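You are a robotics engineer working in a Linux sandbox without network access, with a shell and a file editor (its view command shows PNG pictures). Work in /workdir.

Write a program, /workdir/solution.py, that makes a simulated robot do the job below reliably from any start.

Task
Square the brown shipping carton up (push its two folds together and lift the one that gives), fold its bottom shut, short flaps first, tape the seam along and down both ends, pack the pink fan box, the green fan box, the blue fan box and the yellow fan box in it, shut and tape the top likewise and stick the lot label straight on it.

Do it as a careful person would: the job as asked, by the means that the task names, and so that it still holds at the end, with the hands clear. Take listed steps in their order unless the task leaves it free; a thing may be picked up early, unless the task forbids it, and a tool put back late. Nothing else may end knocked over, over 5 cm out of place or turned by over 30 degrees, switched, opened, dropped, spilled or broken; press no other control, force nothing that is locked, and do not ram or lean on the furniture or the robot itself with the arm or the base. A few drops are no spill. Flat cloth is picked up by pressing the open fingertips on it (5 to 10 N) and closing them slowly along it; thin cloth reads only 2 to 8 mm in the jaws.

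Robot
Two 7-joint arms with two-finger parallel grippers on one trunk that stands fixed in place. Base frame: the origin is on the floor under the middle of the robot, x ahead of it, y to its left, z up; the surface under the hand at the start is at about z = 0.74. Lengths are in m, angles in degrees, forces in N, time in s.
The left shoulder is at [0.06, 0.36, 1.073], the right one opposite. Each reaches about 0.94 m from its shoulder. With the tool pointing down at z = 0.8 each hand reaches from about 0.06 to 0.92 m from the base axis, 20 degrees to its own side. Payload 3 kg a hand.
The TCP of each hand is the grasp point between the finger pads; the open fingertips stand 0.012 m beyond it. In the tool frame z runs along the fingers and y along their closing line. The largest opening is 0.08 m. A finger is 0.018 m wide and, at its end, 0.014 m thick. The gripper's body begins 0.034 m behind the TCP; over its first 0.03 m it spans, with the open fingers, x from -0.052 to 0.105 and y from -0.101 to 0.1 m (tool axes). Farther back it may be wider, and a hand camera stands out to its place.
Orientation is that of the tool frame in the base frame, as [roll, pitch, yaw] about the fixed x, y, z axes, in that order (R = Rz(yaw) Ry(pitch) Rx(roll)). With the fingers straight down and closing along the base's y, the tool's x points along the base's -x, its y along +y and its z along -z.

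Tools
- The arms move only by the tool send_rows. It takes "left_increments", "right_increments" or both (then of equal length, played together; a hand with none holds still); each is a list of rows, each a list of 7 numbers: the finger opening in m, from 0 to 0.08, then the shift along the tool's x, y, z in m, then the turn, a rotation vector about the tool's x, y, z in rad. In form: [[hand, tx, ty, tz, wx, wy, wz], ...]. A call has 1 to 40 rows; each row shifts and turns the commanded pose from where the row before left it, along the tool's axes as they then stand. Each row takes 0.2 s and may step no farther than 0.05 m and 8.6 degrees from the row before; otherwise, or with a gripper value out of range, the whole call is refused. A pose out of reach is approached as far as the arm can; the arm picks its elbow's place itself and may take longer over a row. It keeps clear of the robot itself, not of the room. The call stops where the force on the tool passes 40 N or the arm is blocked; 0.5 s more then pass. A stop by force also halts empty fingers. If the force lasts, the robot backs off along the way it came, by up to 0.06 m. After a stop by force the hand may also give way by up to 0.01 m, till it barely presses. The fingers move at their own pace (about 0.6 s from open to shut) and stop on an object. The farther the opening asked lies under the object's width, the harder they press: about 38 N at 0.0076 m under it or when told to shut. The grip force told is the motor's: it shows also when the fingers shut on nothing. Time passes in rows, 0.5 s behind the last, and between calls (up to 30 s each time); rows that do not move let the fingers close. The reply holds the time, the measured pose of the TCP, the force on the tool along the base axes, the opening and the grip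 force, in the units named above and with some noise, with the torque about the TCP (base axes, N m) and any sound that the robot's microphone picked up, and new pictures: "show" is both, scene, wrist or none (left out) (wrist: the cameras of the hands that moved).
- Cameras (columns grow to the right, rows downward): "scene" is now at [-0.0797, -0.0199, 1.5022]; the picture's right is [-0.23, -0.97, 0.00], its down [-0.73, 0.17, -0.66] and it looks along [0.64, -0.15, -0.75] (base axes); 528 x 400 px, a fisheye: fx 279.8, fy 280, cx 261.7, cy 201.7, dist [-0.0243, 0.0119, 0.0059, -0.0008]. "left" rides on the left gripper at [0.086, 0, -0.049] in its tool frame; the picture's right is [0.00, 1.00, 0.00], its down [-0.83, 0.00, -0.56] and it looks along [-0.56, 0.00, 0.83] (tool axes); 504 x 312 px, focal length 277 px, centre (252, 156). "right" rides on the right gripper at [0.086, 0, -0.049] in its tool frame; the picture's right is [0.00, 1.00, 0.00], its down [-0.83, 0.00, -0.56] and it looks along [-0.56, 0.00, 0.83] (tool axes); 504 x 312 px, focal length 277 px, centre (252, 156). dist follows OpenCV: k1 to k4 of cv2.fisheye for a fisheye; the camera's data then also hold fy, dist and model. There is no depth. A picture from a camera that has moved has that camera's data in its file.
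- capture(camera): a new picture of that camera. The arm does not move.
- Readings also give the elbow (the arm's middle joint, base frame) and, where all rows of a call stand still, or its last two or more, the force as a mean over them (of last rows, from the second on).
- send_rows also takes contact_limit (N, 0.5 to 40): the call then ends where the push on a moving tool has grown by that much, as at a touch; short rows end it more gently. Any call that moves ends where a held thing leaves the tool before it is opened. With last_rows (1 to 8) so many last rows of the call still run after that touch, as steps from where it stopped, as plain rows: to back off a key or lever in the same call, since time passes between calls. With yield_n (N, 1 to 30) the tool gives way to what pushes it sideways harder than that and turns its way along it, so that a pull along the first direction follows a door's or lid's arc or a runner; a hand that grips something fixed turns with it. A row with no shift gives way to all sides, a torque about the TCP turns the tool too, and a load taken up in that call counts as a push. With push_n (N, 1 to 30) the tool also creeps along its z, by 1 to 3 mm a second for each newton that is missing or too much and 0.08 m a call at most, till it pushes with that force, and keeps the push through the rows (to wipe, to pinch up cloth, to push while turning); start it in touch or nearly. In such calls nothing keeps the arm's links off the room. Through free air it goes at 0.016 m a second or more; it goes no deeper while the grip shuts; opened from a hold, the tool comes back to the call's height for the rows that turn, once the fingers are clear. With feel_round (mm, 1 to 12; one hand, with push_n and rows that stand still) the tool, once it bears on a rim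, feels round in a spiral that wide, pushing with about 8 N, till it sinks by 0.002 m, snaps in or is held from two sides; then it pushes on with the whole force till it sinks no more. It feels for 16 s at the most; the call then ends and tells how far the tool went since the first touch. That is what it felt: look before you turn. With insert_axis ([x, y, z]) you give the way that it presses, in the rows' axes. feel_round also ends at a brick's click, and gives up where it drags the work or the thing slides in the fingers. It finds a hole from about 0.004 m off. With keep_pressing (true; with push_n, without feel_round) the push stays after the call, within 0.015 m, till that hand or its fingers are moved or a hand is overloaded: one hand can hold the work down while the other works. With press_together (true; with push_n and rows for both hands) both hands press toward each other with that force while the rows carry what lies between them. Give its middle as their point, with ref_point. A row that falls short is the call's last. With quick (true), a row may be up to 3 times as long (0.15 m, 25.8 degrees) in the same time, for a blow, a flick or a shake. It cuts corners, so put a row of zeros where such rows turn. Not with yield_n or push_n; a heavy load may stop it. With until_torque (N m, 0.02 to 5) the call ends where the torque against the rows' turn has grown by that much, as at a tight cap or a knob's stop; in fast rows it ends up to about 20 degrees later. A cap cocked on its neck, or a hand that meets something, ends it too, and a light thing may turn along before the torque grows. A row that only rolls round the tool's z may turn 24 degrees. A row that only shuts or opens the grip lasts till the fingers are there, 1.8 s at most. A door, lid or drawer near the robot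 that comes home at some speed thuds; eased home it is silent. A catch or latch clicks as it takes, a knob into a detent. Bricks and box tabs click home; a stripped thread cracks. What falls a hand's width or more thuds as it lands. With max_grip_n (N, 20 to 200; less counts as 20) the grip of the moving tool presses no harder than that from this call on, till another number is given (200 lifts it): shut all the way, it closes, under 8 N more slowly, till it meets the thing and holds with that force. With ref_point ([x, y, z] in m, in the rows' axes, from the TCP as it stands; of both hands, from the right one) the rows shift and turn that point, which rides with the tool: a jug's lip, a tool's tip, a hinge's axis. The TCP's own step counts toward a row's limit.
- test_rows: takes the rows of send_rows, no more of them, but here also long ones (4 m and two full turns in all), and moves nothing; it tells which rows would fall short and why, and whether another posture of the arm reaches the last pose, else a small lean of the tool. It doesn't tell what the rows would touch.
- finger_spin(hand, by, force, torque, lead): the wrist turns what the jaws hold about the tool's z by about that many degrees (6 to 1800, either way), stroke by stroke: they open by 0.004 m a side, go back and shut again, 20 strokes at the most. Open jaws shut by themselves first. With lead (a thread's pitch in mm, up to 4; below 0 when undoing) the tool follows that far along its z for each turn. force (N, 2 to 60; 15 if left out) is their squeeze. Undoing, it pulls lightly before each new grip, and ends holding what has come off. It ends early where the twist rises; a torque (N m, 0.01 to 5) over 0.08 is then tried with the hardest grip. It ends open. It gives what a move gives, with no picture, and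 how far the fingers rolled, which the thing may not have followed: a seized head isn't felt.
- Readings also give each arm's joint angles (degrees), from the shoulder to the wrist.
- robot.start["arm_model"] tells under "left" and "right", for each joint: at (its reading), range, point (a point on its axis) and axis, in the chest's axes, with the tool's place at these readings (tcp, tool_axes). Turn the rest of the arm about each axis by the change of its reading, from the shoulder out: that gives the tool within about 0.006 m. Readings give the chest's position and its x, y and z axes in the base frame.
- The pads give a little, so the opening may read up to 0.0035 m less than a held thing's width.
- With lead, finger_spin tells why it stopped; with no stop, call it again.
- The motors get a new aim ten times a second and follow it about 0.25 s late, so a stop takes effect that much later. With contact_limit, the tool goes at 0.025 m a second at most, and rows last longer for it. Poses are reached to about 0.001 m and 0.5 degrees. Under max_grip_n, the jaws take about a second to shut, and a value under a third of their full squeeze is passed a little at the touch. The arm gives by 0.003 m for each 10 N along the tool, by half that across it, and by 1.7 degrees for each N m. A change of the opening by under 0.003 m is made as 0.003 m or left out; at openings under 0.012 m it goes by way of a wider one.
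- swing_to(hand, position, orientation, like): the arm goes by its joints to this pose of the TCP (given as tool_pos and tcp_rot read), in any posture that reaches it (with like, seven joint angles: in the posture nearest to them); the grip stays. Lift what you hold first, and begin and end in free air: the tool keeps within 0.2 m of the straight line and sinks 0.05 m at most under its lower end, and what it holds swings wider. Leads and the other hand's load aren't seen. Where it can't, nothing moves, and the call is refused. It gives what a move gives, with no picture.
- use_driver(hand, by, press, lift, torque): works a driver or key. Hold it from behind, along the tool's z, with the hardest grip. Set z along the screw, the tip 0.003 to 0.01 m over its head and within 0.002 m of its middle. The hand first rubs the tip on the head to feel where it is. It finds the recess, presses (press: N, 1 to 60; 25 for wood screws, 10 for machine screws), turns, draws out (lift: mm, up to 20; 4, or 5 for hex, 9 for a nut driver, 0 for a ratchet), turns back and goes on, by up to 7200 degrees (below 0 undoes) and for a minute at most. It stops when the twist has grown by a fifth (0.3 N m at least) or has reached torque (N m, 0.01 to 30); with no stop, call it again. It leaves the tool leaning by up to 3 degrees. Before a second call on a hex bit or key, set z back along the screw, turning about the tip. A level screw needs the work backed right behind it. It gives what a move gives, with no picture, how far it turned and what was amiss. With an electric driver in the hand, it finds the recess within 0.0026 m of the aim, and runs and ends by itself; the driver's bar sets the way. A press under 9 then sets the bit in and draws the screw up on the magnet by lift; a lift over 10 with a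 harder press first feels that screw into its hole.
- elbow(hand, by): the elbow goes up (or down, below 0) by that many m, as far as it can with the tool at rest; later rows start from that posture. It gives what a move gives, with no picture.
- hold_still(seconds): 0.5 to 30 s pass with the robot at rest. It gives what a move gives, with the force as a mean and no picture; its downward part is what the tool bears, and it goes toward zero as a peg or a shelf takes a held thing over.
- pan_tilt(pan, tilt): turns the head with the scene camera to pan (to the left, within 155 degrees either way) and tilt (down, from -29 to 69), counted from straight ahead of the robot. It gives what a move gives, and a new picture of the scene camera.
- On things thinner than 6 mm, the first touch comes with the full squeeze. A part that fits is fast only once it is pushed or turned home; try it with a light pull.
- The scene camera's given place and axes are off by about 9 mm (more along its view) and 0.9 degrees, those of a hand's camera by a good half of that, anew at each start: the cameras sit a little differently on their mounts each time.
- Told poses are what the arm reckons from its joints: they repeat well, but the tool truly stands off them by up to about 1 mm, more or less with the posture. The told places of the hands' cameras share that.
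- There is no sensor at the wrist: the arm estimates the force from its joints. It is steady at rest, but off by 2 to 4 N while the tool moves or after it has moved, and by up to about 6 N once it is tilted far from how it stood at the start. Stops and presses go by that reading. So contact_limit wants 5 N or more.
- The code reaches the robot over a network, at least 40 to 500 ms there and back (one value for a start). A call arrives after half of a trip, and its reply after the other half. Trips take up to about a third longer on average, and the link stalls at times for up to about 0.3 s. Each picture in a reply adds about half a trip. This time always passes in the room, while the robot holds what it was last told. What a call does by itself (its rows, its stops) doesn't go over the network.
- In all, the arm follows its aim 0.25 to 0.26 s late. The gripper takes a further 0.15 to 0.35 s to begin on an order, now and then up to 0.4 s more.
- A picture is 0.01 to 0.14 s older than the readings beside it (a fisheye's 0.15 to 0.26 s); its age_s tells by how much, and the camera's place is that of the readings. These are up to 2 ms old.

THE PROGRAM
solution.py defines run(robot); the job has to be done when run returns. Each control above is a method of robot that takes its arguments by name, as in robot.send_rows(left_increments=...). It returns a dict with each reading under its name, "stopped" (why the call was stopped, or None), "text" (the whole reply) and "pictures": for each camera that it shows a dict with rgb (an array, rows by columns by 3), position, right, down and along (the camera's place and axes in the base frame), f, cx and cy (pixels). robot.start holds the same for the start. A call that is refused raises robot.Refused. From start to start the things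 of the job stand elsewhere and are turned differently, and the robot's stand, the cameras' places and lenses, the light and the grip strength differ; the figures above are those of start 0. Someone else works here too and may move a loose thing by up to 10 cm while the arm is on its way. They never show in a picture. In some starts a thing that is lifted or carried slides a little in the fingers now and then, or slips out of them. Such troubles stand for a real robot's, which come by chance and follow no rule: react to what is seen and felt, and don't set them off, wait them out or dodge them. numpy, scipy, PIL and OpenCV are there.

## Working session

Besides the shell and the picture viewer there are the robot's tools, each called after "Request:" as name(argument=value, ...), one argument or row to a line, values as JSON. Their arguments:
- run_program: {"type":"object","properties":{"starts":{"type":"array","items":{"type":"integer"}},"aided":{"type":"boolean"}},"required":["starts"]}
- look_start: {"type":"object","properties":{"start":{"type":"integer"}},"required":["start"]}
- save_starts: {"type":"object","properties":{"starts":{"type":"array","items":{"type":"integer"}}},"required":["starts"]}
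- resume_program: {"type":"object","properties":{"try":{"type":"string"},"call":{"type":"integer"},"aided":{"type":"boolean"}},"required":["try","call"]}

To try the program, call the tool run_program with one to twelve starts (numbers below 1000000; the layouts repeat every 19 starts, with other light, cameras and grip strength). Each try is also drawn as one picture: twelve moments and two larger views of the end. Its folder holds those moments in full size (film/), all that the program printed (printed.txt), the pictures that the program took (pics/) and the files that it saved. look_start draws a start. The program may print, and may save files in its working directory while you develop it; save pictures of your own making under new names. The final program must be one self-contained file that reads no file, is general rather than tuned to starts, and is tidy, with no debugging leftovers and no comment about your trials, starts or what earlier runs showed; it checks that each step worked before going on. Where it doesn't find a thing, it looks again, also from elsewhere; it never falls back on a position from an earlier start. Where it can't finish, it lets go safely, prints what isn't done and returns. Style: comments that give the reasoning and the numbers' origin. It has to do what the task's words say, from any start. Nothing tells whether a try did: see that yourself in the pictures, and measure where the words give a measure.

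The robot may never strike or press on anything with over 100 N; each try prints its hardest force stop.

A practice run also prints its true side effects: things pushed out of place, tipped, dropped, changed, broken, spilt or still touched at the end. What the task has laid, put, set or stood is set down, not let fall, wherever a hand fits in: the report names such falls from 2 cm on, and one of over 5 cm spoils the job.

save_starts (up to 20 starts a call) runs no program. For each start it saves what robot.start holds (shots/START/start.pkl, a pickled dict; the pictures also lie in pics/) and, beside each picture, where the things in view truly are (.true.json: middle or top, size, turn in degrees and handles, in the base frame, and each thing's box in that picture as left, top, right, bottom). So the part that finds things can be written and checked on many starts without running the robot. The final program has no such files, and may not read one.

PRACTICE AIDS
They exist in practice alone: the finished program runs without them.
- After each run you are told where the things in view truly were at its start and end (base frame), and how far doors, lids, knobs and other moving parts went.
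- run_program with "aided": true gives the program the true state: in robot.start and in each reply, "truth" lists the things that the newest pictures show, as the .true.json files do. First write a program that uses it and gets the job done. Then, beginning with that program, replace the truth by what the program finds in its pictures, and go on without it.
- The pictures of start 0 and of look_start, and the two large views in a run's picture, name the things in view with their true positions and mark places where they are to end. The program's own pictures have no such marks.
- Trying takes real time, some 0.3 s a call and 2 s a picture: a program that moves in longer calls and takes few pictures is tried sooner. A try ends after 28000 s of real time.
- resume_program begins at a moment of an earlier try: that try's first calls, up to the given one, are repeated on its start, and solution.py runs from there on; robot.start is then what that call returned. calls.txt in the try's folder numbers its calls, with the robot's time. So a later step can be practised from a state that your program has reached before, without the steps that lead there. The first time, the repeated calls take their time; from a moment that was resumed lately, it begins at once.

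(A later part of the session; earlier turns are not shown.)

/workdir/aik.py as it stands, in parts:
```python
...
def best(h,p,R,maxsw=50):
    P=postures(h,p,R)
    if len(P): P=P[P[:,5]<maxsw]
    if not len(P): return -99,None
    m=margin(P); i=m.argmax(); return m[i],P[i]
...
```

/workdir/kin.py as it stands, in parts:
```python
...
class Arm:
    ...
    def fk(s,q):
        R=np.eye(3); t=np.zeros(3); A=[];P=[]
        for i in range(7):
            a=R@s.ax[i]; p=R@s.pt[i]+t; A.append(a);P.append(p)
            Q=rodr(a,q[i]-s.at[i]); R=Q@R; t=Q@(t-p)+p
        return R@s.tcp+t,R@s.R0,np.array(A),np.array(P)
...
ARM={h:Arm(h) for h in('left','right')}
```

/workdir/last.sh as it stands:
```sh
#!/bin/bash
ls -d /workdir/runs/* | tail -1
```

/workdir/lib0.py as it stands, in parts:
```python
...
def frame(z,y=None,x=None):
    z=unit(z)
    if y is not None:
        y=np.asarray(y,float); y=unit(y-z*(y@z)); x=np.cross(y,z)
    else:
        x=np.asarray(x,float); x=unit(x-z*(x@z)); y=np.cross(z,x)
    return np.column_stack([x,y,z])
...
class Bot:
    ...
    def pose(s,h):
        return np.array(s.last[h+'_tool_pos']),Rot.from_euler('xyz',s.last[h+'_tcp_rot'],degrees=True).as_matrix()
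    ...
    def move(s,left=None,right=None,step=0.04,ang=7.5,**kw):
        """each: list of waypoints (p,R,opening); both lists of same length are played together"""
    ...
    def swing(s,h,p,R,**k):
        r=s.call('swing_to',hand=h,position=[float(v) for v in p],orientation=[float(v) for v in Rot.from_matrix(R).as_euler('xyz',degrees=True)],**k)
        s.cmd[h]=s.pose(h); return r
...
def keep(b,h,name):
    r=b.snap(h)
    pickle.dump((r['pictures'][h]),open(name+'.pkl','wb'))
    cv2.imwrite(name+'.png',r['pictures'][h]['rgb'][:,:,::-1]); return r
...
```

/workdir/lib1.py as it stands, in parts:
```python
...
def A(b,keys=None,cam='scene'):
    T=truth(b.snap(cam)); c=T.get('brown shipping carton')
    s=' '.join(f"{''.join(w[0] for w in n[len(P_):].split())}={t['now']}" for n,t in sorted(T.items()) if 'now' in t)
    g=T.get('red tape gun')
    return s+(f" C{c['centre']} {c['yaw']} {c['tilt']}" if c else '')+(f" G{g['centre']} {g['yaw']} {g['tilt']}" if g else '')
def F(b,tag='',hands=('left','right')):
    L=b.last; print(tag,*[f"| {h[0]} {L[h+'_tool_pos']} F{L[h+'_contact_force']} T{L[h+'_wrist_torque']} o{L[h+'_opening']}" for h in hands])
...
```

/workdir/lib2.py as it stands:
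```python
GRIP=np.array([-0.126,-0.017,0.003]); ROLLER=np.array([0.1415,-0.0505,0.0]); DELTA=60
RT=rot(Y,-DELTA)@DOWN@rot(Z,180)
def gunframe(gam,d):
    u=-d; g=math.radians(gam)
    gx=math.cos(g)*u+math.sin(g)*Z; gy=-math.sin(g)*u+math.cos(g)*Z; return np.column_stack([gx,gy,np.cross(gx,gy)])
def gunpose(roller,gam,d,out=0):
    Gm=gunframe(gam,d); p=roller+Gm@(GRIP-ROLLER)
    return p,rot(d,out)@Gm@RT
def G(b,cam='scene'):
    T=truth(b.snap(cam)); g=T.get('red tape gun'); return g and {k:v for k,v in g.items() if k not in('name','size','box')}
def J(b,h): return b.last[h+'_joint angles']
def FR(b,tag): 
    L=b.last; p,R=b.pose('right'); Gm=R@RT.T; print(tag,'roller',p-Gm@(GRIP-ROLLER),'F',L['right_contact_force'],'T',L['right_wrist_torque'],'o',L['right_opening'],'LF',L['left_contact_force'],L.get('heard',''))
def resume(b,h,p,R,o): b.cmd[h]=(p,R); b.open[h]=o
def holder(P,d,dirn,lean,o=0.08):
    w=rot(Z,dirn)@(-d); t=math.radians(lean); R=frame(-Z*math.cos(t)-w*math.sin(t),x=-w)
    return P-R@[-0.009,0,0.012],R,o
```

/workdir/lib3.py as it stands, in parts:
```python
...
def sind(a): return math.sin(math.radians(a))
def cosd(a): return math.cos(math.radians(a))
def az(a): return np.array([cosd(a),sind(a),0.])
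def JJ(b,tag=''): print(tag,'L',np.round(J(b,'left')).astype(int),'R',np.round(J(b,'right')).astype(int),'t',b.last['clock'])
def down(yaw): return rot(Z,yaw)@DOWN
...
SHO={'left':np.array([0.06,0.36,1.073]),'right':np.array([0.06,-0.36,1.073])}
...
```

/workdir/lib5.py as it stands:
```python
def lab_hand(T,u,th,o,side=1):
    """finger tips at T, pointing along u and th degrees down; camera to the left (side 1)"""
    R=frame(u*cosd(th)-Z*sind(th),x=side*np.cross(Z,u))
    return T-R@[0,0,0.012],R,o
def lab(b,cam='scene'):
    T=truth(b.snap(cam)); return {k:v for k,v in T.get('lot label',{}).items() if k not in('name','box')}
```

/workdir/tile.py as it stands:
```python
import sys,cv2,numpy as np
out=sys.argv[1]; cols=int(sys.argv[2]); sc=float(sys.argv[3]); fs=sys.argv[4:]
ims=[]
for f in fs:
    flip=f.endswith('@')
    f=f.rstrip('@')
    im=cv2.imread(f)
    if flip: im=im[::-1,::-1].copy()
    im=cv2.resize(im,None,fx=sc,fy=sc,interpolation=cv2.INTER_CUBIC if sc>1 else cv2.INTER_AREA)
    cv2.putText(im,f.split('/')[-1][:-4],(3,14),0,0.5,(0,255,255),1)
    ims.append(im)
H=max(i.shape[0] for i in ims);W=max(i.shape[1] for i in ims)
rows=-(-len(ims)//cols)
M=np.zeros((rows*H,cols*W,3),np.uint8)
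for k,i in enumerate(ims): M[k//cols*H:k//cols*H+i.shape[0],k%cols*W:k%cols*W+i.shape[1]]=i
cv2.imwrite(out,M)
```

```bash
cd /workdir && cat >> lib5.py <<'EOF'
LIMITS=np.array([[-164,164],[-99,99],[-164,164],[45,174],[-164,164],[-33,179],[-209,119]],float)
def postures(hand,p,R):
    d3,a4,d5,a7,TL=0.316,0.0825,0.384,0.088,0.207
    L1,L2,B1,B2=math.hypot(d3,a4),math.hypot(d5,a4),math.atan2(a4,d3),math.atan2(a4,d5)
    dot=lambda a,b:(a*b).sum(-1,keepdims=True); sg=1 if hand=='right' else -1
    j7=np.radians(np.tile(np.arange(-207,119,3.),2))[:,None]; branch=np.repeat([1,-1],len(j7)//2)[:,None]
    x6=np.cos(j7)*R[:,0]-sg*np.sin(j7)*R[:,1]; y6=np.cross(R[:,2],x6)
    W=p-TL*R[:,2]+a7*x6; v=W-SHO[hand]; D=np.sqrt(dot(v,v)); e=v/D
    with np.errstate(invalid='ignore',divide='ignore'):
        j4=np.pi-np.arccos((L1**2+L2**2-D**2)/(2*L1*L2))+B1+B2
        af=np.arccos((L2**2+D**2-L1**2)/(2*L2*D))+B2
        k=y6-e*dot(y6,e); kn=np.sqrt(dot(k,k)); k=k/kn
        c=dot(e,y6)/np.tan(af)/kn
        m=c*k+branch*np.sqrt(1-c*c)*np.cross(e,k)
    z4=np.cos(af)*e-np.sin(af)*m; y4=np.cross(m,e); x4=np.cross(y4,z4)
    z3=np.cos(j4)*z4-np.sin(j4)*x4; x3=np.cross(y4,z3)
    j5=np.arctan2(-dot(y6,x4),dot(y6,y4)); j6=np.arctan2(-dot(z4,x6),dot(z4,R[:,2]))
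    j1=np.arctan2(z3[:,1:2],z3[:,:1]); j2=np.arccos(np.clip(z3[:,2:],-1,1)); j3=np.arctan2(y4[:,2:],-x3[:,2:])
    flip=abs(j1)>np.pi/2
    wrap=lambda a:(a+np.pi)%(2*np.pi)-np.pi
    q=np.degrees(np.hstack([sg*wrap(j1+np.pi*flip),np.where(flip,-j2,j2),sg*wrap(j3+np.pi*flip),j4,sg*j5,j6,j7]))
    side=np.degrees(np.arcsin(np.clip(y4[:,2],-1,1)))*sg
    margin=np.minimum(q-LIMITS[:,0],LIMITS[:,1]-q).min(1)
    ok=(margin>0)&(m[:,2]>0)
    return q[ok],margin[ok],side[ok]
def posture(hand,p,R):
    q,m,s=postures(hand,p,R)
    if not len(q): return None
    return q[np.argmin(abs(s)+3*np.maximum(0,30-m))]
def go2(b,h,w):
    q=posture(h,w[0],w[1]); b.swing(h,w[0],w[1],like=[float(v) for v in q]); print('go2',h,np.round(q).astype(int),np.round(J(b,h)).astype(int),b.last['stopped'] or '')
EOF
cat lib0.py lib1.py lib2.py lib3.py lib4.py lib5.py > L.py
cat > k14.py <<'EOF'
from L import *
from kin import ARM
for h in('left','right'):
  for q in ([20,5,4,130,0,48,28],[-10,23,-7,121,70,107,-57],[-21,-29,32,140,134,-3,58],[30,40,-20,100,-60,30,-150]):
    p,R,_,_=ARM[h].fk(np.radians(q)); Q,m,s=postures(h,p,R); i=np.abs(Q-q).sum(1).argmin(); print(h,q,Q[i].round(),s[i].round(),posture(h,p,R).round())
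for side in(1,-1):
  for T,u in (([0.65,0.13,0.82],0),([0.78,-0.14,0.82],15),([0.57,0.03,0.82],12),([0.75,0.1,0.82],-25),([0.67,-0.03,0.82],-28),([0.7,-0.12,0.82],26),([0.57,-0.16,0.88],-110)):
    for h in('left','right'):
      p,R,_=lab_hand(np.array(T),az(u),38,0,side); Q,m,s=postures(h,p,R)
      if len(Q): i=np.argmin(abs(s)+3*np.maximum(0,30-m)); print(side,T,u,h,Q[i].round(),m[i].round(),s[i].round())
      else: print(side,T,u,h,None)
EOF
python3 k14.py
```

```text
left [20, 5, 4, 130, 0, 48, 28] [ 32.   5.  -8. 130.   1.  48.  27.] -1.0 [ 32.   5.  -8. 130.   1.  48.  27.]
left [-10, 23, -7, 121, 70, 107, -57] [-10.  23.  -7. 121.  70. 107. -57.] -3.0 [-10.  23.  -7. 121.  70. 107. -57.]
left [-21, -29, 32, 140, 134, -3, 58] [-21. -29.  32. 140. 135.  -3.  57.] -15.0 [   0.  -27.   -7.  140. -133.   -3.  -57.]
left [30, 40, -20, 100, -60, 30, -150] [  30.   40.  -20.  100.  -60.   30. -150.] -13.0 [  21.   39.   -9.   99.  -68.   35. -147.]
right [20, 5, 4, 130, 0, 48, 28] [ 32.   5.  -8. 130.   1.  48.  27.] -1.0 [ 32.   5.  -8. 130.   1.  48.  27.]
right [-10, 23, -7, 121, 70, 107, -57] [-10.  23.  -7. 121.  70. 107. -57.] -3.0 [-10.  23.  -7. 121.  70. 107. -57.]
right [-21, -29, 32, 140, 134, -3, 58] [-21. -29.  32. 140. 135.  -3.  57.] -15.0 [   0.  -27.   -7.  140. -133.   -3.  -57.]
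right [30, 40, -20, 100, -60, 30, -150] [  30.   40.  -20.  100.  -60.   30. -150.] -13.0 [  21.   39.   -9.   99.  -68.   35. -147.]
1 [0.65, 0.13, 0.82] 0 left [  23.   31.   -1.  118. -136.   25.   63.] 28.0 -0.0
1 [0.65, 0.13, 0.82] 0 right [  25.   51.   23.   90. -104.   44. -150.] 45.0 18.0
1 [0.78, -0.14, 0.82] 15 left [ 59.  83. -44.  45. -10.  37.  -9.] 0.0 -43.0
1 [0.78, -0.14, 0.82] 15 right [ -14.   54.   32.   90. -142.   15. -153.] 22.0 26.0
1 [0.57, 0.03, 0.82] 12 left [  42.   29.   -3.  122. -102.   38.   54.] 52.0 -2.0
1 [0.57, 0.03, 0.82] 12 right [  36.   32.    3.  117. -128.   28. -123.] 36.0 2.0
1 [0.75, 0.1, 0.82] -25 left [ -26.   62.   48.   94. -143.   17.    9.] 21.0 41.0
1 [0.75, 0.1, 0.82] -25 right [  43.   65.   -3.   60.  -63.   51. -162.] 15.0 -3.0
1 [0.67, -0.03, 0.82] -28 left [   2.   49.   31.   98. -145.   18.   36.] 19.0 22.0
1 [0.67, -0.03, 0.82] -28 right [  49.   42.  -15.  102.  -74.   39. -141.] 57.0 -10.0
1 [0.7, -0.12, 0.82] 26 left [ 47.  60.  -2.  68. -65.  54.  24.] 23.0 -2.0
1 [0.7, -0.12, 0.82] 26 right [ 57.  45. -36. 108. 149.  23. -39.] 15.0 -25.0
1 [0.57, -0.16, 0.88] -110 left [ -11.   64.   60.   97.    1.   32. -177.] 32.0 51.0
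1 [0.57, -0.16, 0.88] -110 right [  31.   40.    2.   91.  -29.   95. -117.] 46.0 1.0
-1 [0.65, 0.13, 0.82] 0 left [  23.   31.   -1.  118. -136.   25. -117.] 28.0 -0.0
-1 [0.65, 0.13, 0.82] 0 right [  25.   51.   23.   90. -104.   44.   30.] 45.0 18.0
-1 [0.78, -0.14, 0.82] 15 left [  59.   83.  -44.   45.  -10.   37. -189.] 0.0 -43.0
-1 [0.78, -0.14, 0.82] 15 right [ -14.   54.   32.   90. -142.   15.   27.] 22.0 26.0
-1 [0.57, 0.03, 0.82] 12 left [  42.   29.   -3.  122. -102.   38. -126.] 52.0 -2.0
-1 [0.57, 0.03, 0.82] 12 right [  36.   32.    3.  117. -128.   28.   57.] 36.0 2.0
-1 [0.75, 0.1, 0.82] -25 left [ 51.  50. -30.  95. 143.  17. -33.] 21.0 -23.0
-1 [0.75, 0.1, 0.82] -25 right [ 43.  65.  -3.  60. -63.  51.  18.] 15.0 -3.0
-1 [0.67, -0.03, 0.82] -28 left [   2.   49.   31.   98. -145.   18. -144.] 19.0 22.0
-1 [0.67, -0.03, 0.82] -28 right [ 49.  42. -15. 102. -74.  39.  39.] 57.0 -10.0
-1 [0.7, -0.12, 0.82] 26 left [  47.   60.   -2.   68.  -65.   54. -156.] 23.0 -2.0
-1 [0.7, -0.12, 0.82] 26 right [ 32.  38. -10. 105. 159.  16. 114.] 5.0 -6.0
-1 [0.57, -0.16, 0.88] -110 left [ 31.  42.   6.  92.  65.  52. -30.] 47.0 4.0
-1 [0.57, -0.16, 0.88] -110 right [ 31.  40.   2.  91. -29.  95.  63.] 46.0 1.0
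```

```bash
cd /workdir && cat > e23.py <<'EOF'
def run(robot):
    b=Bot(robot)
    L=np.array([0.695,0.13,0.815]); u=az(0); E=L-u*0.057; T=E+u*0.015+Z*0.006
    H=lambda d,th=36,o=0.04:lab_hand(T+d,u,th,o,-1)
    go2(b,'left',H(-u*0.04+Z*0.12))
    b.move(left=[H(-u*0.04+Z*0.1),H(-u*0.035)],step=0.02); F(b,'pre',['left'])
    b.move(left=H(0*u),step=0.006); F(b,'at',['left']); JJ(b)
    b.move(left=[H(0*u,36,0.0)]*5); F(b,'shut',['left'])
    for i,s in enumerate((0.02,0.04,0.06,0.08,0.10,0.115)):
        ph=50
        d=u*s*(1-cosd(ph))+Z*s*sind(ph)
        b.move(left=H(d,min(42,36+s*400),0.0),step=0.004); F(b,s,['left'])
    b.move(left=H(d+Z*0.06-u*0.03,42,0.0),step=0.01); print(lab(b)); JJ(b)
    C=np.array([0.513,-0.2018,0.8455]); a=70.3; e=az(a); f=np.cross(e,Z); M=C+f*0.043
    K=lambda s,th,o=0.0,d=0:lab_hand(M+e*(0.042-s*(1-cosd(th)))+Z*(s*sind(th))+d,-e,th,o,-1)
    go2(b,'left',K(0.099,55,0,Z*0.1)); print(lab(b)); keep(b,'left','l0')
    def P(de,h,o=0.03,lean=25):
        R=frame(-Z*cosd(lean)+e*sind(lean),x=-e); return M+e*de+Z*h-R@[0.009,0,0.012],R,o
    go2(b,'right',P(-0.1,0.1)); keep(b,'right','r0')
    b.move(left=K(0.099,55,0,Z*0.015),step=0.02); print(lab(b)); keep(b,'right','r1'); keep(b,'left','l1'); keep(b,'scene','s1')
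EOF
cat lib0.py lib1.py lib2.py lib3.py lib4.py lib5.py e23.py > solution.py
```

```text
(no output)
```

Request:
resume_program(
  try="053_start4",
  call=310,
  aided=true,
)

```text
start 4: the program crashed; ended at 797 s after 13 calls; force stops 0; side effects: pk label is still touched; picture: runs/058_start4/film.png
truly, at the start (base frame, m): brown shipping carton middle [0.545, -0.085, 0.742], turned -90.0 degrees; pink fan box middle [0.51, 0.115, 0.759], turned 0.0 degrees; brown shipping carton inside top [0.5, -0.085, 0.828], turned -90.0 degrees; green fan box middle [0.643, 0.307, 0.759], turned 76.0 degrees; blue fan box middle [0.512, 0.334, 0.759], turned 163.0 degrees; yellow fan box middle [0.744, 0.33, 0.759], turned -110.0 degrees; lot label middle [0.695, 0.13, 0.815], turned -90.0 degrees; brown shipping carton left wall middle [0.545, -0.05, 0.749], turned to 2.0 degrees (shut 90.0, open 0.0); brown shipping carton left bottom flap middle [0.455, -0.05, 0.749], turned to 0.0 degrees (shut 90.0, open 0.0); brown shipping carton front bottom flap middle [0.451, -0.085, 0.742], turned to 0.0 degrees (shut 90.0, open 0.0); brown shipping carton left top flap middle [0.635, -0.05, 0.749], turned to 0.0 degrees (shut 90.0, open 0.0); brown shipping carton back wall middle [0.545, -0.255, 0.752], turned to 178.0 degrees (shut 90.0, open 0.0); brown shipping carton front top flap middle [0.639, -0.085, 0.742], turned to 0.0 degrees (shut 90.0, open 0.0); brown shipping carton back bottom flap middle [0.451, -0.255, 0.752], turned to 0.0 degrees (shut 90.0, open 0.0); brown shipping carton back top flap middle [0.639, -0.255, 0.752], turned to 0.0 degrees (shut 90.0, open 0.0); label feeder middle [0.721, 0.13, 0.777], turned -90.0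 degrees
truly, at the end (base frame, m): brown shipping carton middle [0.594, -0.231, 0.792], turned -110.0 degrees; lot label middle [0.693, 0.131, 0.931], turned -90.0 degrees; label feeder middle [0.721, 0.13, 0.777], turned -90.0 degrees; brown shipping carton left wall middle [0.554, -0.086, 0.792], turned to 90.6 degrees (shut 90.0, open 0.0); brown shipping carton left top flap middle [0.539, -0.127, 0.839], turned to 90.0 degrees (shut 90.0, open 0.0); brown shipping carton right top flap middle [0.487, -0.275, 0.839], turned to 90.0 degrees (shut 90.0, open 0.0); red tape gun middle [0.584, -0.516, 0.769], turned 10.0 degrees; brown shipping carton right wall middle [0.472, -0.316, 0.792], turned to 90.6 degrees (shut 90.0, open 0.0); brown shipping carton front top flap middle [0.554, -0.217, 0.843], turned to 90.3 degrees (shut 90.0, open 0.0); brown shipping carton back top flap middle [0.472, -0.185, 0.843], turned to 90.3 degrees (shut 90.0, open 0.0); brown shipping carton back wall middle [0.431, -0.171, 0.792], turned to 89.4 degrees (shut 90.0, open 0.0)
truly, parts that move: brown shipping carton left wall turns from 90 (shut) to 0 (open) degrees: 2 at the start, 2 to 90.6 on the way, 90.6 at the end; brown shipping carton left bottom flap turns from 90 (shut) to 0 (open) degrees: 0 at the start, 0 to 0 on the way, 0 at the end; brown shipping carton front bottom flap turns from 90 (shut) to 0 (open) degrees: 0 at the start, 0 to 0 on the way, 0 at the end; brown shipping carton left top flap turns from 90 (shut) to 0 (open) degrees: 0 at the start, 0 to 90 on the way, 90 at the end; brown shipping carton back wall turns from 90 (shut) to 0 (open) degrees: 178 at the start, 89.4 to 178 on the way, 89.4 at the end; brown shipping carton front top flap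 turns from 90 (shut) to 0 (open) degrees: 0 at the start, 0 to 90.3 on the way, 90.3 at the end; brown shipping carton back bottom flap turns from 90 (shut) to 0 (open) degrees: 0 at the start, 0 to 0 on the way, 0 at the end; brown shipping carton back top flap turns from 90 (shut) to 0 (open) degrees: 0 at the start, 0 to 90.3 on the way, 90.3 at the end
go2 left [  17   11    6  130 -123   23 -132] [  17   11    6  130 -123   23 -132] 
pre | l [0.6078, 0.1298, 0.8281] F[-1.1, 2.0, 0.2] T[-0.24, 0.23, -0.11] o0.0473
at | l [0.6426, 0.1299, 0.8283] F[-0.9, 3.1, -1.0] T[-0.27, -0.18, -0.25] o0.0406
 L [  16   31    6  119 -137   29 -119] R [-16 -16  -2 132   0  64 -18] t 778.0
shut | l [0.6436, 0.1297, 0.8326] F[-0.5, 3.8, 7.3] T[-0.13, -0.24, -0.29] o0.002
0.02 | l [0.6508, 0.1297, 0.8448] F[-0.6, 4.5, -2.6] T[-0.14, -0.26, -0.39] o0.0003
0.04 | l [0.6579, 0.13, 0.8599] F[-0.8, 2.0, -1.4] T[-0.17, -0.14, -0.15] o0.0003
0.06 | l [0.6649, 0.1303, 0.8745] F[-0.8, 2.3, -1.1] T[-0.19, -0.14, -0.23] o0.0003
0.08 | l [0.6716, 0.1301, 0.8903] F[-1.4, 4.4, -2.5] T[-0.24, -0.22, -0.29] o0.0003
0.1 | l [0.6794, 0.13, 0.9053] F[-1.4, 2.5, -2.4] T[-0.31, -0.31, -0.07] o0.0003
0.115 | l [0.6846, 0.1304, 0.917] F[0.6, 3.4, -3.7] T[-0.31, -0.1, -0.23] o0.0003
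{'centre': [0.693, 0.131, 0.931], 'size': [0.076, 0.114, 0.0], 'yaw': -90.0, 'tilt': 53, 'foot_top_z': [0.887, 0.975]}
 L [  19   15   -1  121 -100   13 -157] R [-16 -16  -2 132   0  64 -18] t 795.8
Traceback (most recent call last):
  File "solution.py", line 408, in run
    go2(b,'left',K(0.099,55,0,Z*0.1)); print(lab(b)); keep(b,'left','l0')
    ~~~^^^^^^^^^^^^^^^^^^^^^^^^^^^^^^
  File "solution.py", line 392, in go2
    q=posture(h,w[0],w[1]); b.swing(h,w[0],w[1],like=[float(v) for v in q]); print('go2',h,np.round(q).astype(int),np.round(J(b,h)).astype(int),b.last['stopped'] or '')
                            ~~~~~~~^^^^^^^^^^^^^^^^^^^^^^^^^^^^^^^^^^^^^^^^
  File "solution.py", line 64, in swing
    r=s.call('swing_to',hand=h,position=[float(v) for v in p],orientation=[float(v) for v in Rot.from_matrix(R).as_euler('xyz',degrees=True)],**k)
  File "solution.py", line 29, in call
    r=getattr(s.r,name)(**k); s.last.pop('heard',None); s.last.update(r); return r
Refused: it found no way there; nothing moved
```

```bash
cd /workdir && cat >> lib5.py <<'EOF'
def go2(b,h,w):
    q=posture(h,w[0],w[1])
    try: b.swing(h,w[0],w[1],like=[float(v) for v in q])
    except b.r.Refused as e:
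        print('refused',e)
        p0=b.pose(h)[0]; m=(p0+w[0])/2; m[2]=max(p0[2],w[0][2])+0.03
        q0=np.array(J(b,h)); best=None
        for yaw in range(0,360,15):
            k=posture(h,m,down(yaw))
            if k is not None and (best is None or abs(k-(q+q0)/2).sum()<best[0]): best=(abs(k-(q+q0)/2).sum(),yaw,k)
        b.swing(h,m,down(best[1]),like=[float(v) for v in best[2]]); JJ(b,'via')
        b.swing(h,w[0],w[1],like=[float(v) for v in q])
    print('go2',h,np.round(q).astype(int),np.round(J(b,h)).astype(int),b.last['stopped'] or '')
EOF
cat > e24.py <<'EOF'
def run(robot):
    b=Bot(robot); b.open['left']=0.0
    C=np.array([0.513,-0.2018,0.8455]); a=70.3; e=az(a); f=np.cross(e,Z); M=C+f*0.043
    K=lambda s,th,o=0.0,d=0,ph=None:lab_hand(M+e*(-0.057+0.099-s*(1-cosd(ph or th)))+Z*(s*sind(ph or th))+d,-e,th,o,-1)
    go2(b,'left',K(0.099,55,0,Z*0.1)); print(lab(b)); keep(b,'left','l0')
    def P(de,h,o=0.03,lean=25):
        R=frame(-Z*cosd(lean)+e*sind(lean),x=-e); return M+e*de+Z*h-R@[0.009,0,0.012],R,o
    go2(b,'right',P(-0.1,0.1)); keep(b,'right','r0')
    b.move(left=K(0.099,55,0,Z*0.015),step=0.02); print(lab(b)); keep(b,'right','r1'); keep(b,'left','l1'); keep(b,'scene','s1')
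    b.move(left=K(0.099,55,0,ph=62),step=0.004); print(lab(b)); F(b,'touch',['left']); keep(b,'left','l2')
    b.move(left=[K(0.099-0.01*k,55,0,ph=62-3*k) for k in range(1,5)],step=0.004); print(lab(b)); F(b,'lay',['left']); keep(b,'left','l3'); keep(b,'right','r3')
EOF
cat lib0.py lib1.py lib2.py lib3.py lib4.py lib5.py e24.py > solution.py; tail -3 runs/058_start4/calls.txt
```

```text
320 793.5 s send_rows
321 795.8 s send_rows
322 796.2 s capture
```

Request:
resume_program(
  try="058_start4",
  call=323,
  aided=true,
)

```text
refused: call: 1 to 322 in that try
```

Request:
resume_program(
  try="058_start4",
  call=322,
  aided=true,
)

```text
start 4: the program ran to its end; ended at 823 s after 19 calls; force stops 0; side effects: pk label is still touched; picture: runs/059_start4/film.png
truly, at the start (base frame, m): brown shipping carton middle [0.545, -0.085, 0.742], turned -90.0 degrees; pink fan box middle [0.51, 0.115, 0.759], turned 0.0 degrees; brown shipping carton inside top [0.5, -0.085, 0.828], turned -90.0 degrees; green fan box middle [0.643, 0.307, 0.759], turned 76.0 degrees; blue fan box middle [0.512, 0.334, 0.759], turned 163.0 degrees; yellow fan box middle [0.744, 0.33, 0.759], turned -110.0 degrees; lot label middle [0.695, 0.13, 0.815], turned -90.0 degrees; brown shipping carton left wall middle [0.545, -0.05, 0.749], turned to 2.0 degrees (shut 90.0, open 0.0); brown shipping carton left bottom flap middle [0.455, -0.05, 0.749], turned to 0.0 degrees (shut 90.0, open 0.0); brown shipping carton front bottom flap middle [0.451, -0.085, 0.742], turned to 0.0 degrees (shut 90.0, open 0.0); brown shipping carton left top flap middle [0.635, -0.05, 0.749], turned to 0.0 degrees (shut 90.0, open 0.0); brown shipping carton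 back wall middle [0.545, -0.255, 0.752], turned to 178.0 degrees (shut 90.0, open 0.0); brown shipping carton front top flap middle [0.639, -0.085, 0.742], turned to 0.0 degrees (shut 90.0, open 0.0); brown shipping carton back bottom flap middle [0.451, -0.255, 0.752], turned to 0.0 degrees (shut 90.0, open 0.0); brown shipping carton back top flap middle [0.639, -0.255, 0.752], turned to 0.0 degrees (shut 90.0, open 0.0); label feeder middle [0.721, 0.13, 0.777], turned -90.0 degrees
truly, at the end (base frame, m): brown shipping carton middle [0.594, -0.231, 0.792], turned -110.0 degrees; lot label middle [0.547, -0.237, 0.871], turned 160.0 degrees; brown shipping carton front top flap middle [0.554, -0.217, 0.843], turned to 90.3 degrees (shut 90.0, open 0.0); brown shipping carton back top flap middle [0.472, -0.185, 0.843], turned to 90.3 degrees (shut 90.0, open 0.0); brown shipping carton right top flap middle [0.487, -0.275, 0.839], turned to 90.0 degrees (shut 90.0, open 0.0); brown shipping carton back wall middle [0.431, -0.171, 0.792], turned to 89.4 degrees (shut 90.0, open 0.0); brown shipping carton right wall middle [0.472, -0.316, 0.792], turned to 90.6 degrees (shut 90.0, open 0.0); red tape gun middle [0.584, -0.516, 0.769], turned 10.0 degrees; leaflet middle [0.939, -0.2, 0.873], turned -90.0 degrees; label feeder middle [0.721, 0.13, 0.777], turned -90.0 degrees
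truly, parts that move: brown shipping carton left wall turns from 90 (shut) to 0 (open) degrees: 2 at the start, 2 to 90.6 on the way, 90.6 at the end; brown shipping carton left bottom flap turns from 90 (shut) to 0 (open) degrees: 0 at the start, 0 to 0 on the way, 0 at the end; brown shipping carton front bottom flap turns from 90 (shut) to 0 (open) degrees: 0 at the start, 0 to 0 on the way, 0 at the end; brown shipping carton left top flap turns from 90 (shut) to 0 (open) degrees: 0 at the start, 0 to 90 on the way, 90 at the end; brown shipping carton back wall turns from 90 (shut) to 0 (open) degrees: 178 at the start, 89.4 to 178 on the way, 89.4 at the end; brown shipping carton front top flap turns from 90 (shut) to 0 (open) degrees: 0 at the start, 0 to 90.3 on the way, 90.3 at the end; brown shipping carton back bottom flap turns from 90 (shut) to 0 (open) degrees: 0 at the start, 0 to 0 on the way, 0 at the end; brown shipping carton back top flap turns from 90 (shut) to 0 (open) degrees: 0 at the start, 0 to 90.3 on the way, 90.3 at the end
refused it found no way there; nothing moved
via L [ 35  23   1  88   0  70 -84] R [-16 -16  -2 132   0  64 -18] t 801.8
go2 left [44 33 -1 83 40 56  3] [43 32  0 83 39 56  3] 
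{'centre': [0.546, -0.238, 0.984], 'size': [0.076, 0.114, 0.0], 'yaw': 160.0, 'tilt': 63, 'foot_top_z': [0.934, 1.034]}
go2 right [ -14   -7   16  146   43   38 -102] [  -9   -7   11  147   42   38 -101] 
{'centre': [0.547, -0.239, 0.898], 'size': [0.076, 0.114, 0.0], 'yaw': 160.0, 'tilt': 63, 'foot_top_z': [0.848, 0.948]}
{'centre': [0.542, -0.253, 0.892], 'size': [0.076, 0.114, 0.0], 'yaw': 160.0, 'tilt': 58, 'foot_top_z': [0.844, 0.94]}
touch | l [0.5521, -0.2206, 0.9418] F[1.3, 4.7, 0.4] T[-0.54, 0.13, 0.35] o0.0003
{'centre': [0.547, -0.237, 0.871], 'size': [0.076, 0.114, 0.0], 'yaw': 160.0, 'tilt': 27, 'foot_top_z': [0.844, 0.897]}
lay | l [0.5626, -0.1912, 0.8993] F[-1.3, 2.1, 1.7] T[-0.19, -0.18, 0.12] o0.0003
```

```bash
cd /workdir && d=$(./last.sh) && python3 tile.py v/a.png 3 1.05 $d/l1.png $d/l2.png $d/l3.png $d/r1.png $d/r3.png $d/s1.png; tail -1 $d/calls.txt
```

```text
340 822.4 s capture
```

View /workdir/v/a.png

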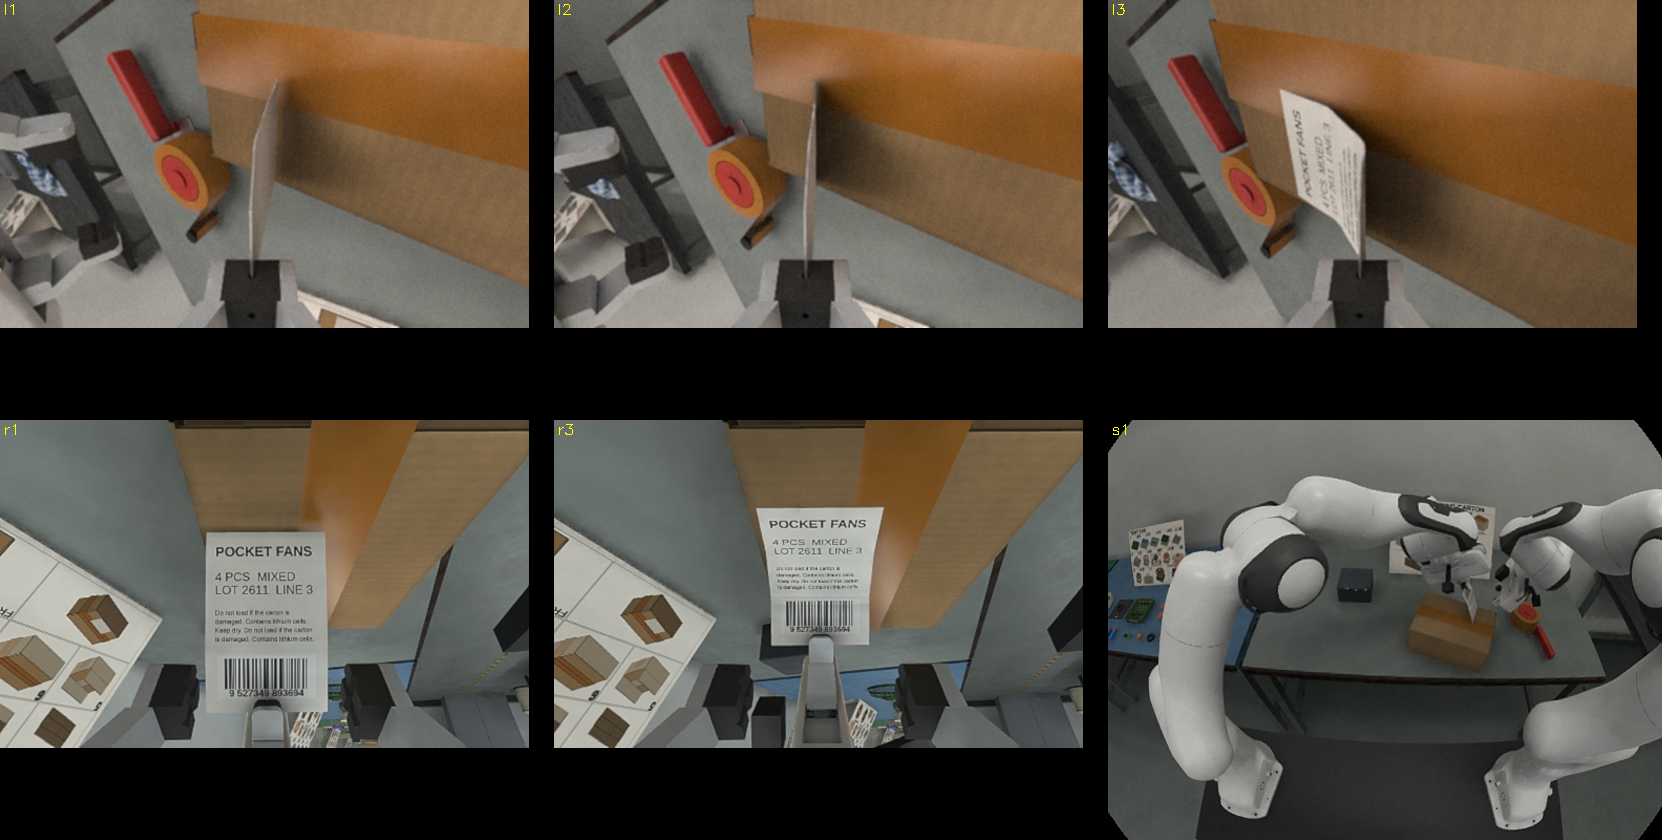

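```bash
cd /workdir && cat > e25.py <<'EOF'
def run(robot):
    b=Bot(robot); b.open['left']=0.0
    C=np.array([0.513,-0.2018,0.8455]); a=70.3; e=az(a); f=np.cross(e,Z); M=C+f*0.043
    K=lambda de,h,th,o=0.0:lab_hand(M+e*de+Z*h,-e,th,o,-1)
    def P(de,h,o=0.03,lean=25):
        R=frame(-Z*cosd(lean)+e*sind(lean),x=-e); return M+e*de+Z*h-R@[0.009,0,0.012],R,o
    b.move(left=[K(0.026,0.032,55),K(0.032,0.022,55)],step=0.003); print(lab(b)); keep(b,'left','l0'); F(b,'low')
    b.move(right=[P(-0.08,0.04),P(-0.052,0.012)],step=0.02); F(b,'pre')
    b.move(right=P(-0.052,-0.003),step=0.003); F(b,'tack'); keep(b,'left','l1'); keep(b,'right','r1')
    b.move(right=[P(-0.052,0.005),P(-0.03,0.005),P(-0.03,-0.003)],step=0.004); F(b,'tack'); JJ(b)
    b.move(left=[K(0.032,0.022,55,0.014)]*5); keep(b,'left','l2'); F(b,'open')
    b.move(left=K(0.055,0.022,55,0.014),step=0.003); keep(b,'left','l3'); F(b,'back'); print(lab(b))
    b.move(left=K(0.09,0.03,55,0.014),step=0.004); keep(b,'left','l4'); F(b,'back'); print(lab(b)); keep(b,'right','r4')
    b.move(left=K(0.2,0.15,55,0.014))
    for de in (-0.01,0.01,0.03,0.045):
        b.move(right=[(b.cmd['right'][0]+Z*0.012,None),P(de,0.012),P(de,-0.003)],step=0.005); F(b,de,['right'])
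    b.move(right=P(0.0,0.1),step=0.02); print(lab(b)); keep(b,'right','r5'); keep(b,'left','l5'); print(A(b))
EOF
cat lib0.py lib1.py lib2.py lib3.py lib4.py lib5.py e25.py > solution.py
```

```text
(no output)
```

Request:
resume_program(
  try="059_start4",
  call=340,
  aided=true,
)

```text
start 4: the program ran to its end; ended at 864 s after 27 calls; force stops 0; side effects: none; picture: runs/060_start4/film.png
truly, at the start (base frame, m): brown shipping carton middle [0.545, -0.085, 0.742], turned -90.0 degrees; pink fan box middle [0.51, 0.115, 0.759], turned 0.0 degrees; brown shipping carton inside top [0.5, -0.085, 0.828], turned -90.0 degrees; green fan box middle [0.643, 0.307, 0.759], turned 76.0 degrees; blue fan box middle [0.512, 0.334, 0.759], turned 163.0 degrees; yellow fan box middle [0.744, 0.33, 0.759], turned -110.0 degrees; lot label middle [0.695, 0.13, 0.815], turned -90.0 degrees; brown shipping carton left wall middle [0.545, -0.05, 0.749], turned to 2.0 degrees (shut 90.0, open 0.0); brown shipping carton left bottom flap middle [0.455, -0.05, 0.749], turned to 0.0 degrees (shut 90.0, open 0.0); brown shipping carton front bottom flap middle [0.451, -0.085, 0.742], turned to 0.0 degrees (shut 90.0, open 0.0); brown shipping carton left top flap middle [0.635, -0.05, 0.749], turned to 0.0 degrees (shut 90.0, open 0.0); brown shipping carton back wall middle [0.545, -0.255, 0.752], turned to 178.0 degrees (shut 90.0, open 0.0); brown shipping carton front top flap middle [0.639, -0.085, 0.742], turned to 0.0 degrees (shut 90.0, open 0.0); brown shipping carton back bottom flap middle [0.451, -0.255, 0.752], turned to 0.0 degrees (shut 90.0, open 0.0); brown shipping carton back top flap middle [0.639, -0.255, 0.752], turned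 to 0.0 degrees (shut 90.0, open 0.0); label feeder middle [0.721, 0.13, 0.777], turned -90.0 degrees
truly, at the end (base frame, m): brown shipping carton middle [0.595, -0.228, 0.792], turned -110.0 degrees; lot label middle [0.553, -0.221, 0.845], turned 160.0 degrees; brown shipping carton front top flap middle [0.555, -0.213, 0.843], turned to 90.2 degrees (shut 90.0, open 0.0); brown shipping carton back top flap middle [0.473, -0.182, 0.843], turned to 90.2 degrees (shut 90.0, open 0.0); brown shipping carton left top flap middle [0.54, -0.123, 0.839], turned to 89.9 degrees (shut 90.0, open 0.0); brown shipping carton back wall middle [0.433, -0.167, 0.792], turned to 89.4 degrees (shut 90.0, open 0.0); brown shipping carton left wall middle [0.555, -0.083, 0.792], turned to 90.6 degrees (shut 90.0, open 0.0); label feeder middle [0.721, 0.13, 0.777], turned -90.0 degrees; red tape gun middle [0.584, -0.516, 0.769], turned 10.0 degrees; leaflet middle [0.939, -0.2, 0.873], turned -90.0 degrees
truly, parts that move: brown shipping carton left wall turns from 90 (shut) to 0 (open) degrees: 2 at the start, 2 to 90.6 on the way, 90.6 at the end; brown shipping carton left bottom flap turns from 90 (shut) to 0 (open) degrees: 0 at the start, 0 to 0 on the way, 0 at the end; brown shipping carton front bottom flap turns from 90 (shut) to 0 (open) degrees: 0 at the start, 0 to 0 on the way, 0 at the end; brown shipping carton left top flap turns from 90 (shut) to 0 (open) degrees: 0 at the start, 0 to 89.9 on the way, 89.9 at the end; brown shipping carton back wall turns from 90 (shut) to 0 (open) degrees: 178 at the start, 89.4 to 178 on the way, 89.4 at the end; brown shipping carton front top flap turns from 90 (shut) to 0 (open) degrees: 0 at the start, 0 to 90.3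 on the way, 90.2 at the end; brown shipping carton back bottom flap turns from 90 (shut) to 0 (open) degrees: 0 at the start, 0 to 0 on the way, 0 at the end; brown shipping carton back top flap turns from 90 (shut) to 0 (open) degrees: 0 at the start, 0 to 90.3 on the way, 90.2 at the end
{'centre': [0.55, -0.229, 0.86], 'size': [0.076, 0.114, 0.0], 'yaw': 161.0, 'tilt': 0, 'foot_top_z': [0.844, 0.876]}
low | l [0.5659, -0.1807, 0.8785] F[-1.6, 1.4, 0.8] T[-0.48, 0.19, 0.1] o0.0003 | r [0.5204, -0.307, 0.9602] F[0.5, 0.1, -0.1] T[0.31, 0.27, 0.12] o0.0501
pre | l [0.566, -0.1806, 0.8785] F[-2.0, 0.6, 0.7] T[-0.55, 0.07, 0.17] o0.0003 | r [0.5369, -0.2628, 0.8722] F[-0.5, -0.2, -0.8] T[0.14, 0.06, 0.0] o0.03
tack | l [0.566, -0.1805, 0.8785] F[-2.7, 1.2, 1.6] T[-0.6, 0.02, 0.22] o0.0003 | r [0.537, -0.2629, 0.8601] F[-1.7, 0.4, 4.9] T[-0.04, 0.02, -0.01] o0.0297
tack | l [0.5666, -0.1799, 0.8785] F[-1.6, 0.4, 2.0] T[-0.4, -0.01, 0.25] o0.0003 | r [0.5446, -0.2424, 0.86] F[-1.1, -2.1, 7.6] T[0.09, 0.1, 0.17] o0.03
 L [ 40  43   3  89  46  44 -11] R [ -18   14   31  142   49   19 -105] t 834.7
open | l [0.5669, -0.1793, 0.877] F[-0.6, 2.1, -1.4] T[-0.32, 0.0, 0.21] o0.0143 | r [0.5446, -0.2424, 0.86] F[-1.3, -2.0, 7.5] T[0.09, 0.09, 0.15] o0.03
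back | l [0.5748, -0.1578, 0.877] F[-0.8, 0.1, -0.9] T[-0.13, -0.09, 0.24] o0.0143 | r [0.5446, -0.2424, 0.86] F[-1.2, -2.0, 7.1] T[0.09, 0.08, 0.13] o0.03
{'centre': [0.553, -0.221, 0.846], 'size': [0.076, 0.114, 0.0], 'yaw': 160.0, 'tilt': 0, 'foot_top_z': [0.844, 0.847]}
back | l [0.5857, -0.1244, 0.8857] F[0.6, 0.1, -1.2] T[-0.03, 0.17, 0.11] o0.0143 | r [0.5446, -0.2424, 0.86] F[-1.4, -2.2, 7.5] T[0.1, 0.1, 0.17] o0.03
{'centre': [0.553, -0.221, 0.846], 'size': [0.076, 0.114, 0.0], 'yaw': 160.0, 'tilt': 0, 'foot_top_z': [0.845, 0.847]}
-0.01 | r [0.5513, -0.2239, 0.86] F[-1.3, 0.0, 6.1] T[0.2, 0.22, 0.07] o0.0302
0.01 | r [0.5581, -0.2046, 0.8602] F[-2.0, 0.0, 4.1] T[0.15, 0.04, 0.0] o0.03
0.03 | r [0.5651, -0.1862, 0.8605] F[-3.1, -1.6, 4.3] T[0.23, 0.03, -0.01] o0.03
0.045 | r [0.5699, -0.1721, 0.8601] F[-2.1, -1.5, 3.6] T[0.36, 0.04, 0.09] o0.03
{'centre': [0.553, -0.221, 0.845], 'size': [0.076, 0.114, 0.0], 'yaw': 160.0, 'tilt': 0, 'foot_top_z': [0.845, 0.845]}
btf=90.2 bw=89.4 ftf=90.2 ltf=89.9 lw=90.6 C[0.595, -0.228, 0.792] -110.0 90 G[0.584, -0.516, 0.769] 10.0 0
```

```bash
cd /workdir && d=$(./last.sh) && python3 tile.py v/a.png 3 1.05 $d/l0.png $d/l1.png $d/l2.png $d/l3.png $d/r5.png $d/l5.png; tail -1 $d/calls.txt
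```

```text
367 863.9 s capture
```

View /workdir/v/a.png

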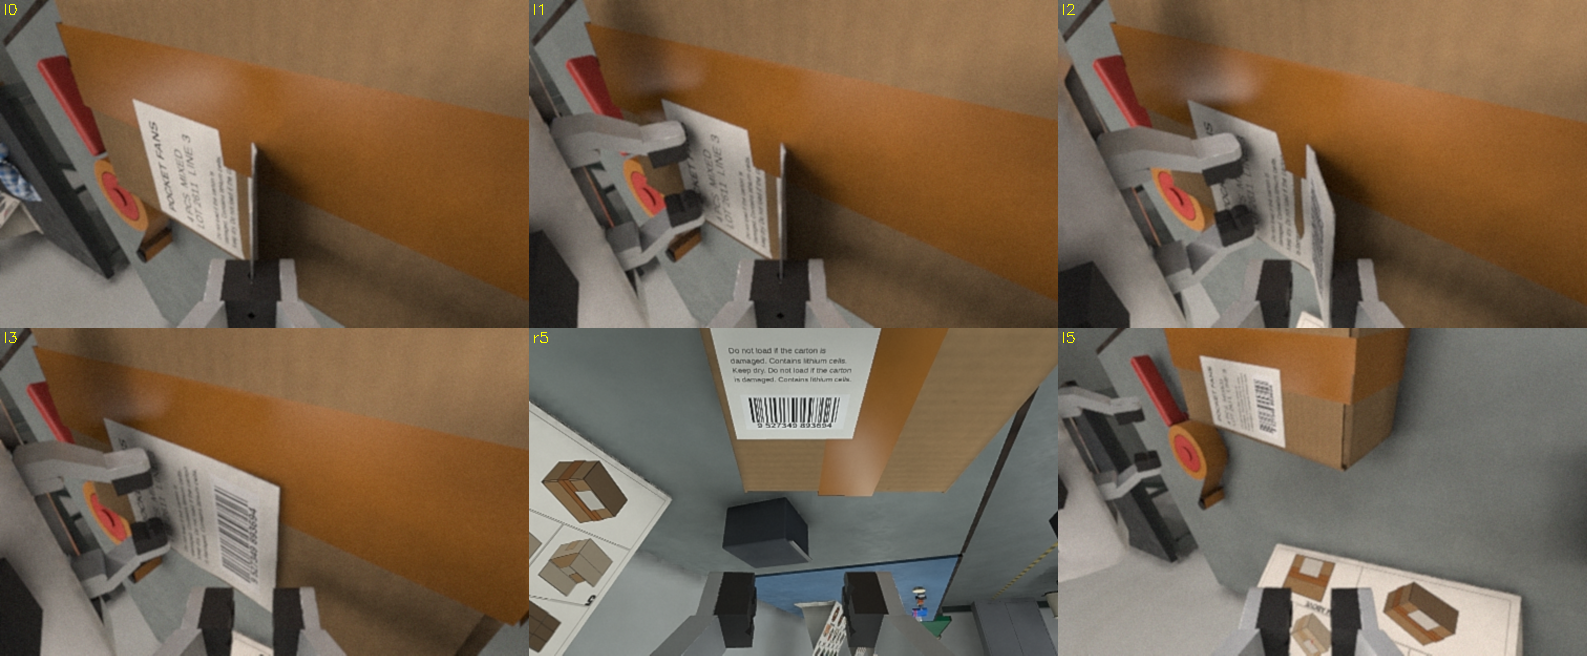

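```bash
cd /workdir && python3 tile.py v/a.png 4 0.9 $(for s in 0 1 2 3 5 6 7 8 9 10 12 14 15 16 17 18; do echo shots/$s/pics/000_scene.png; done)
```

```text
(no output)
```

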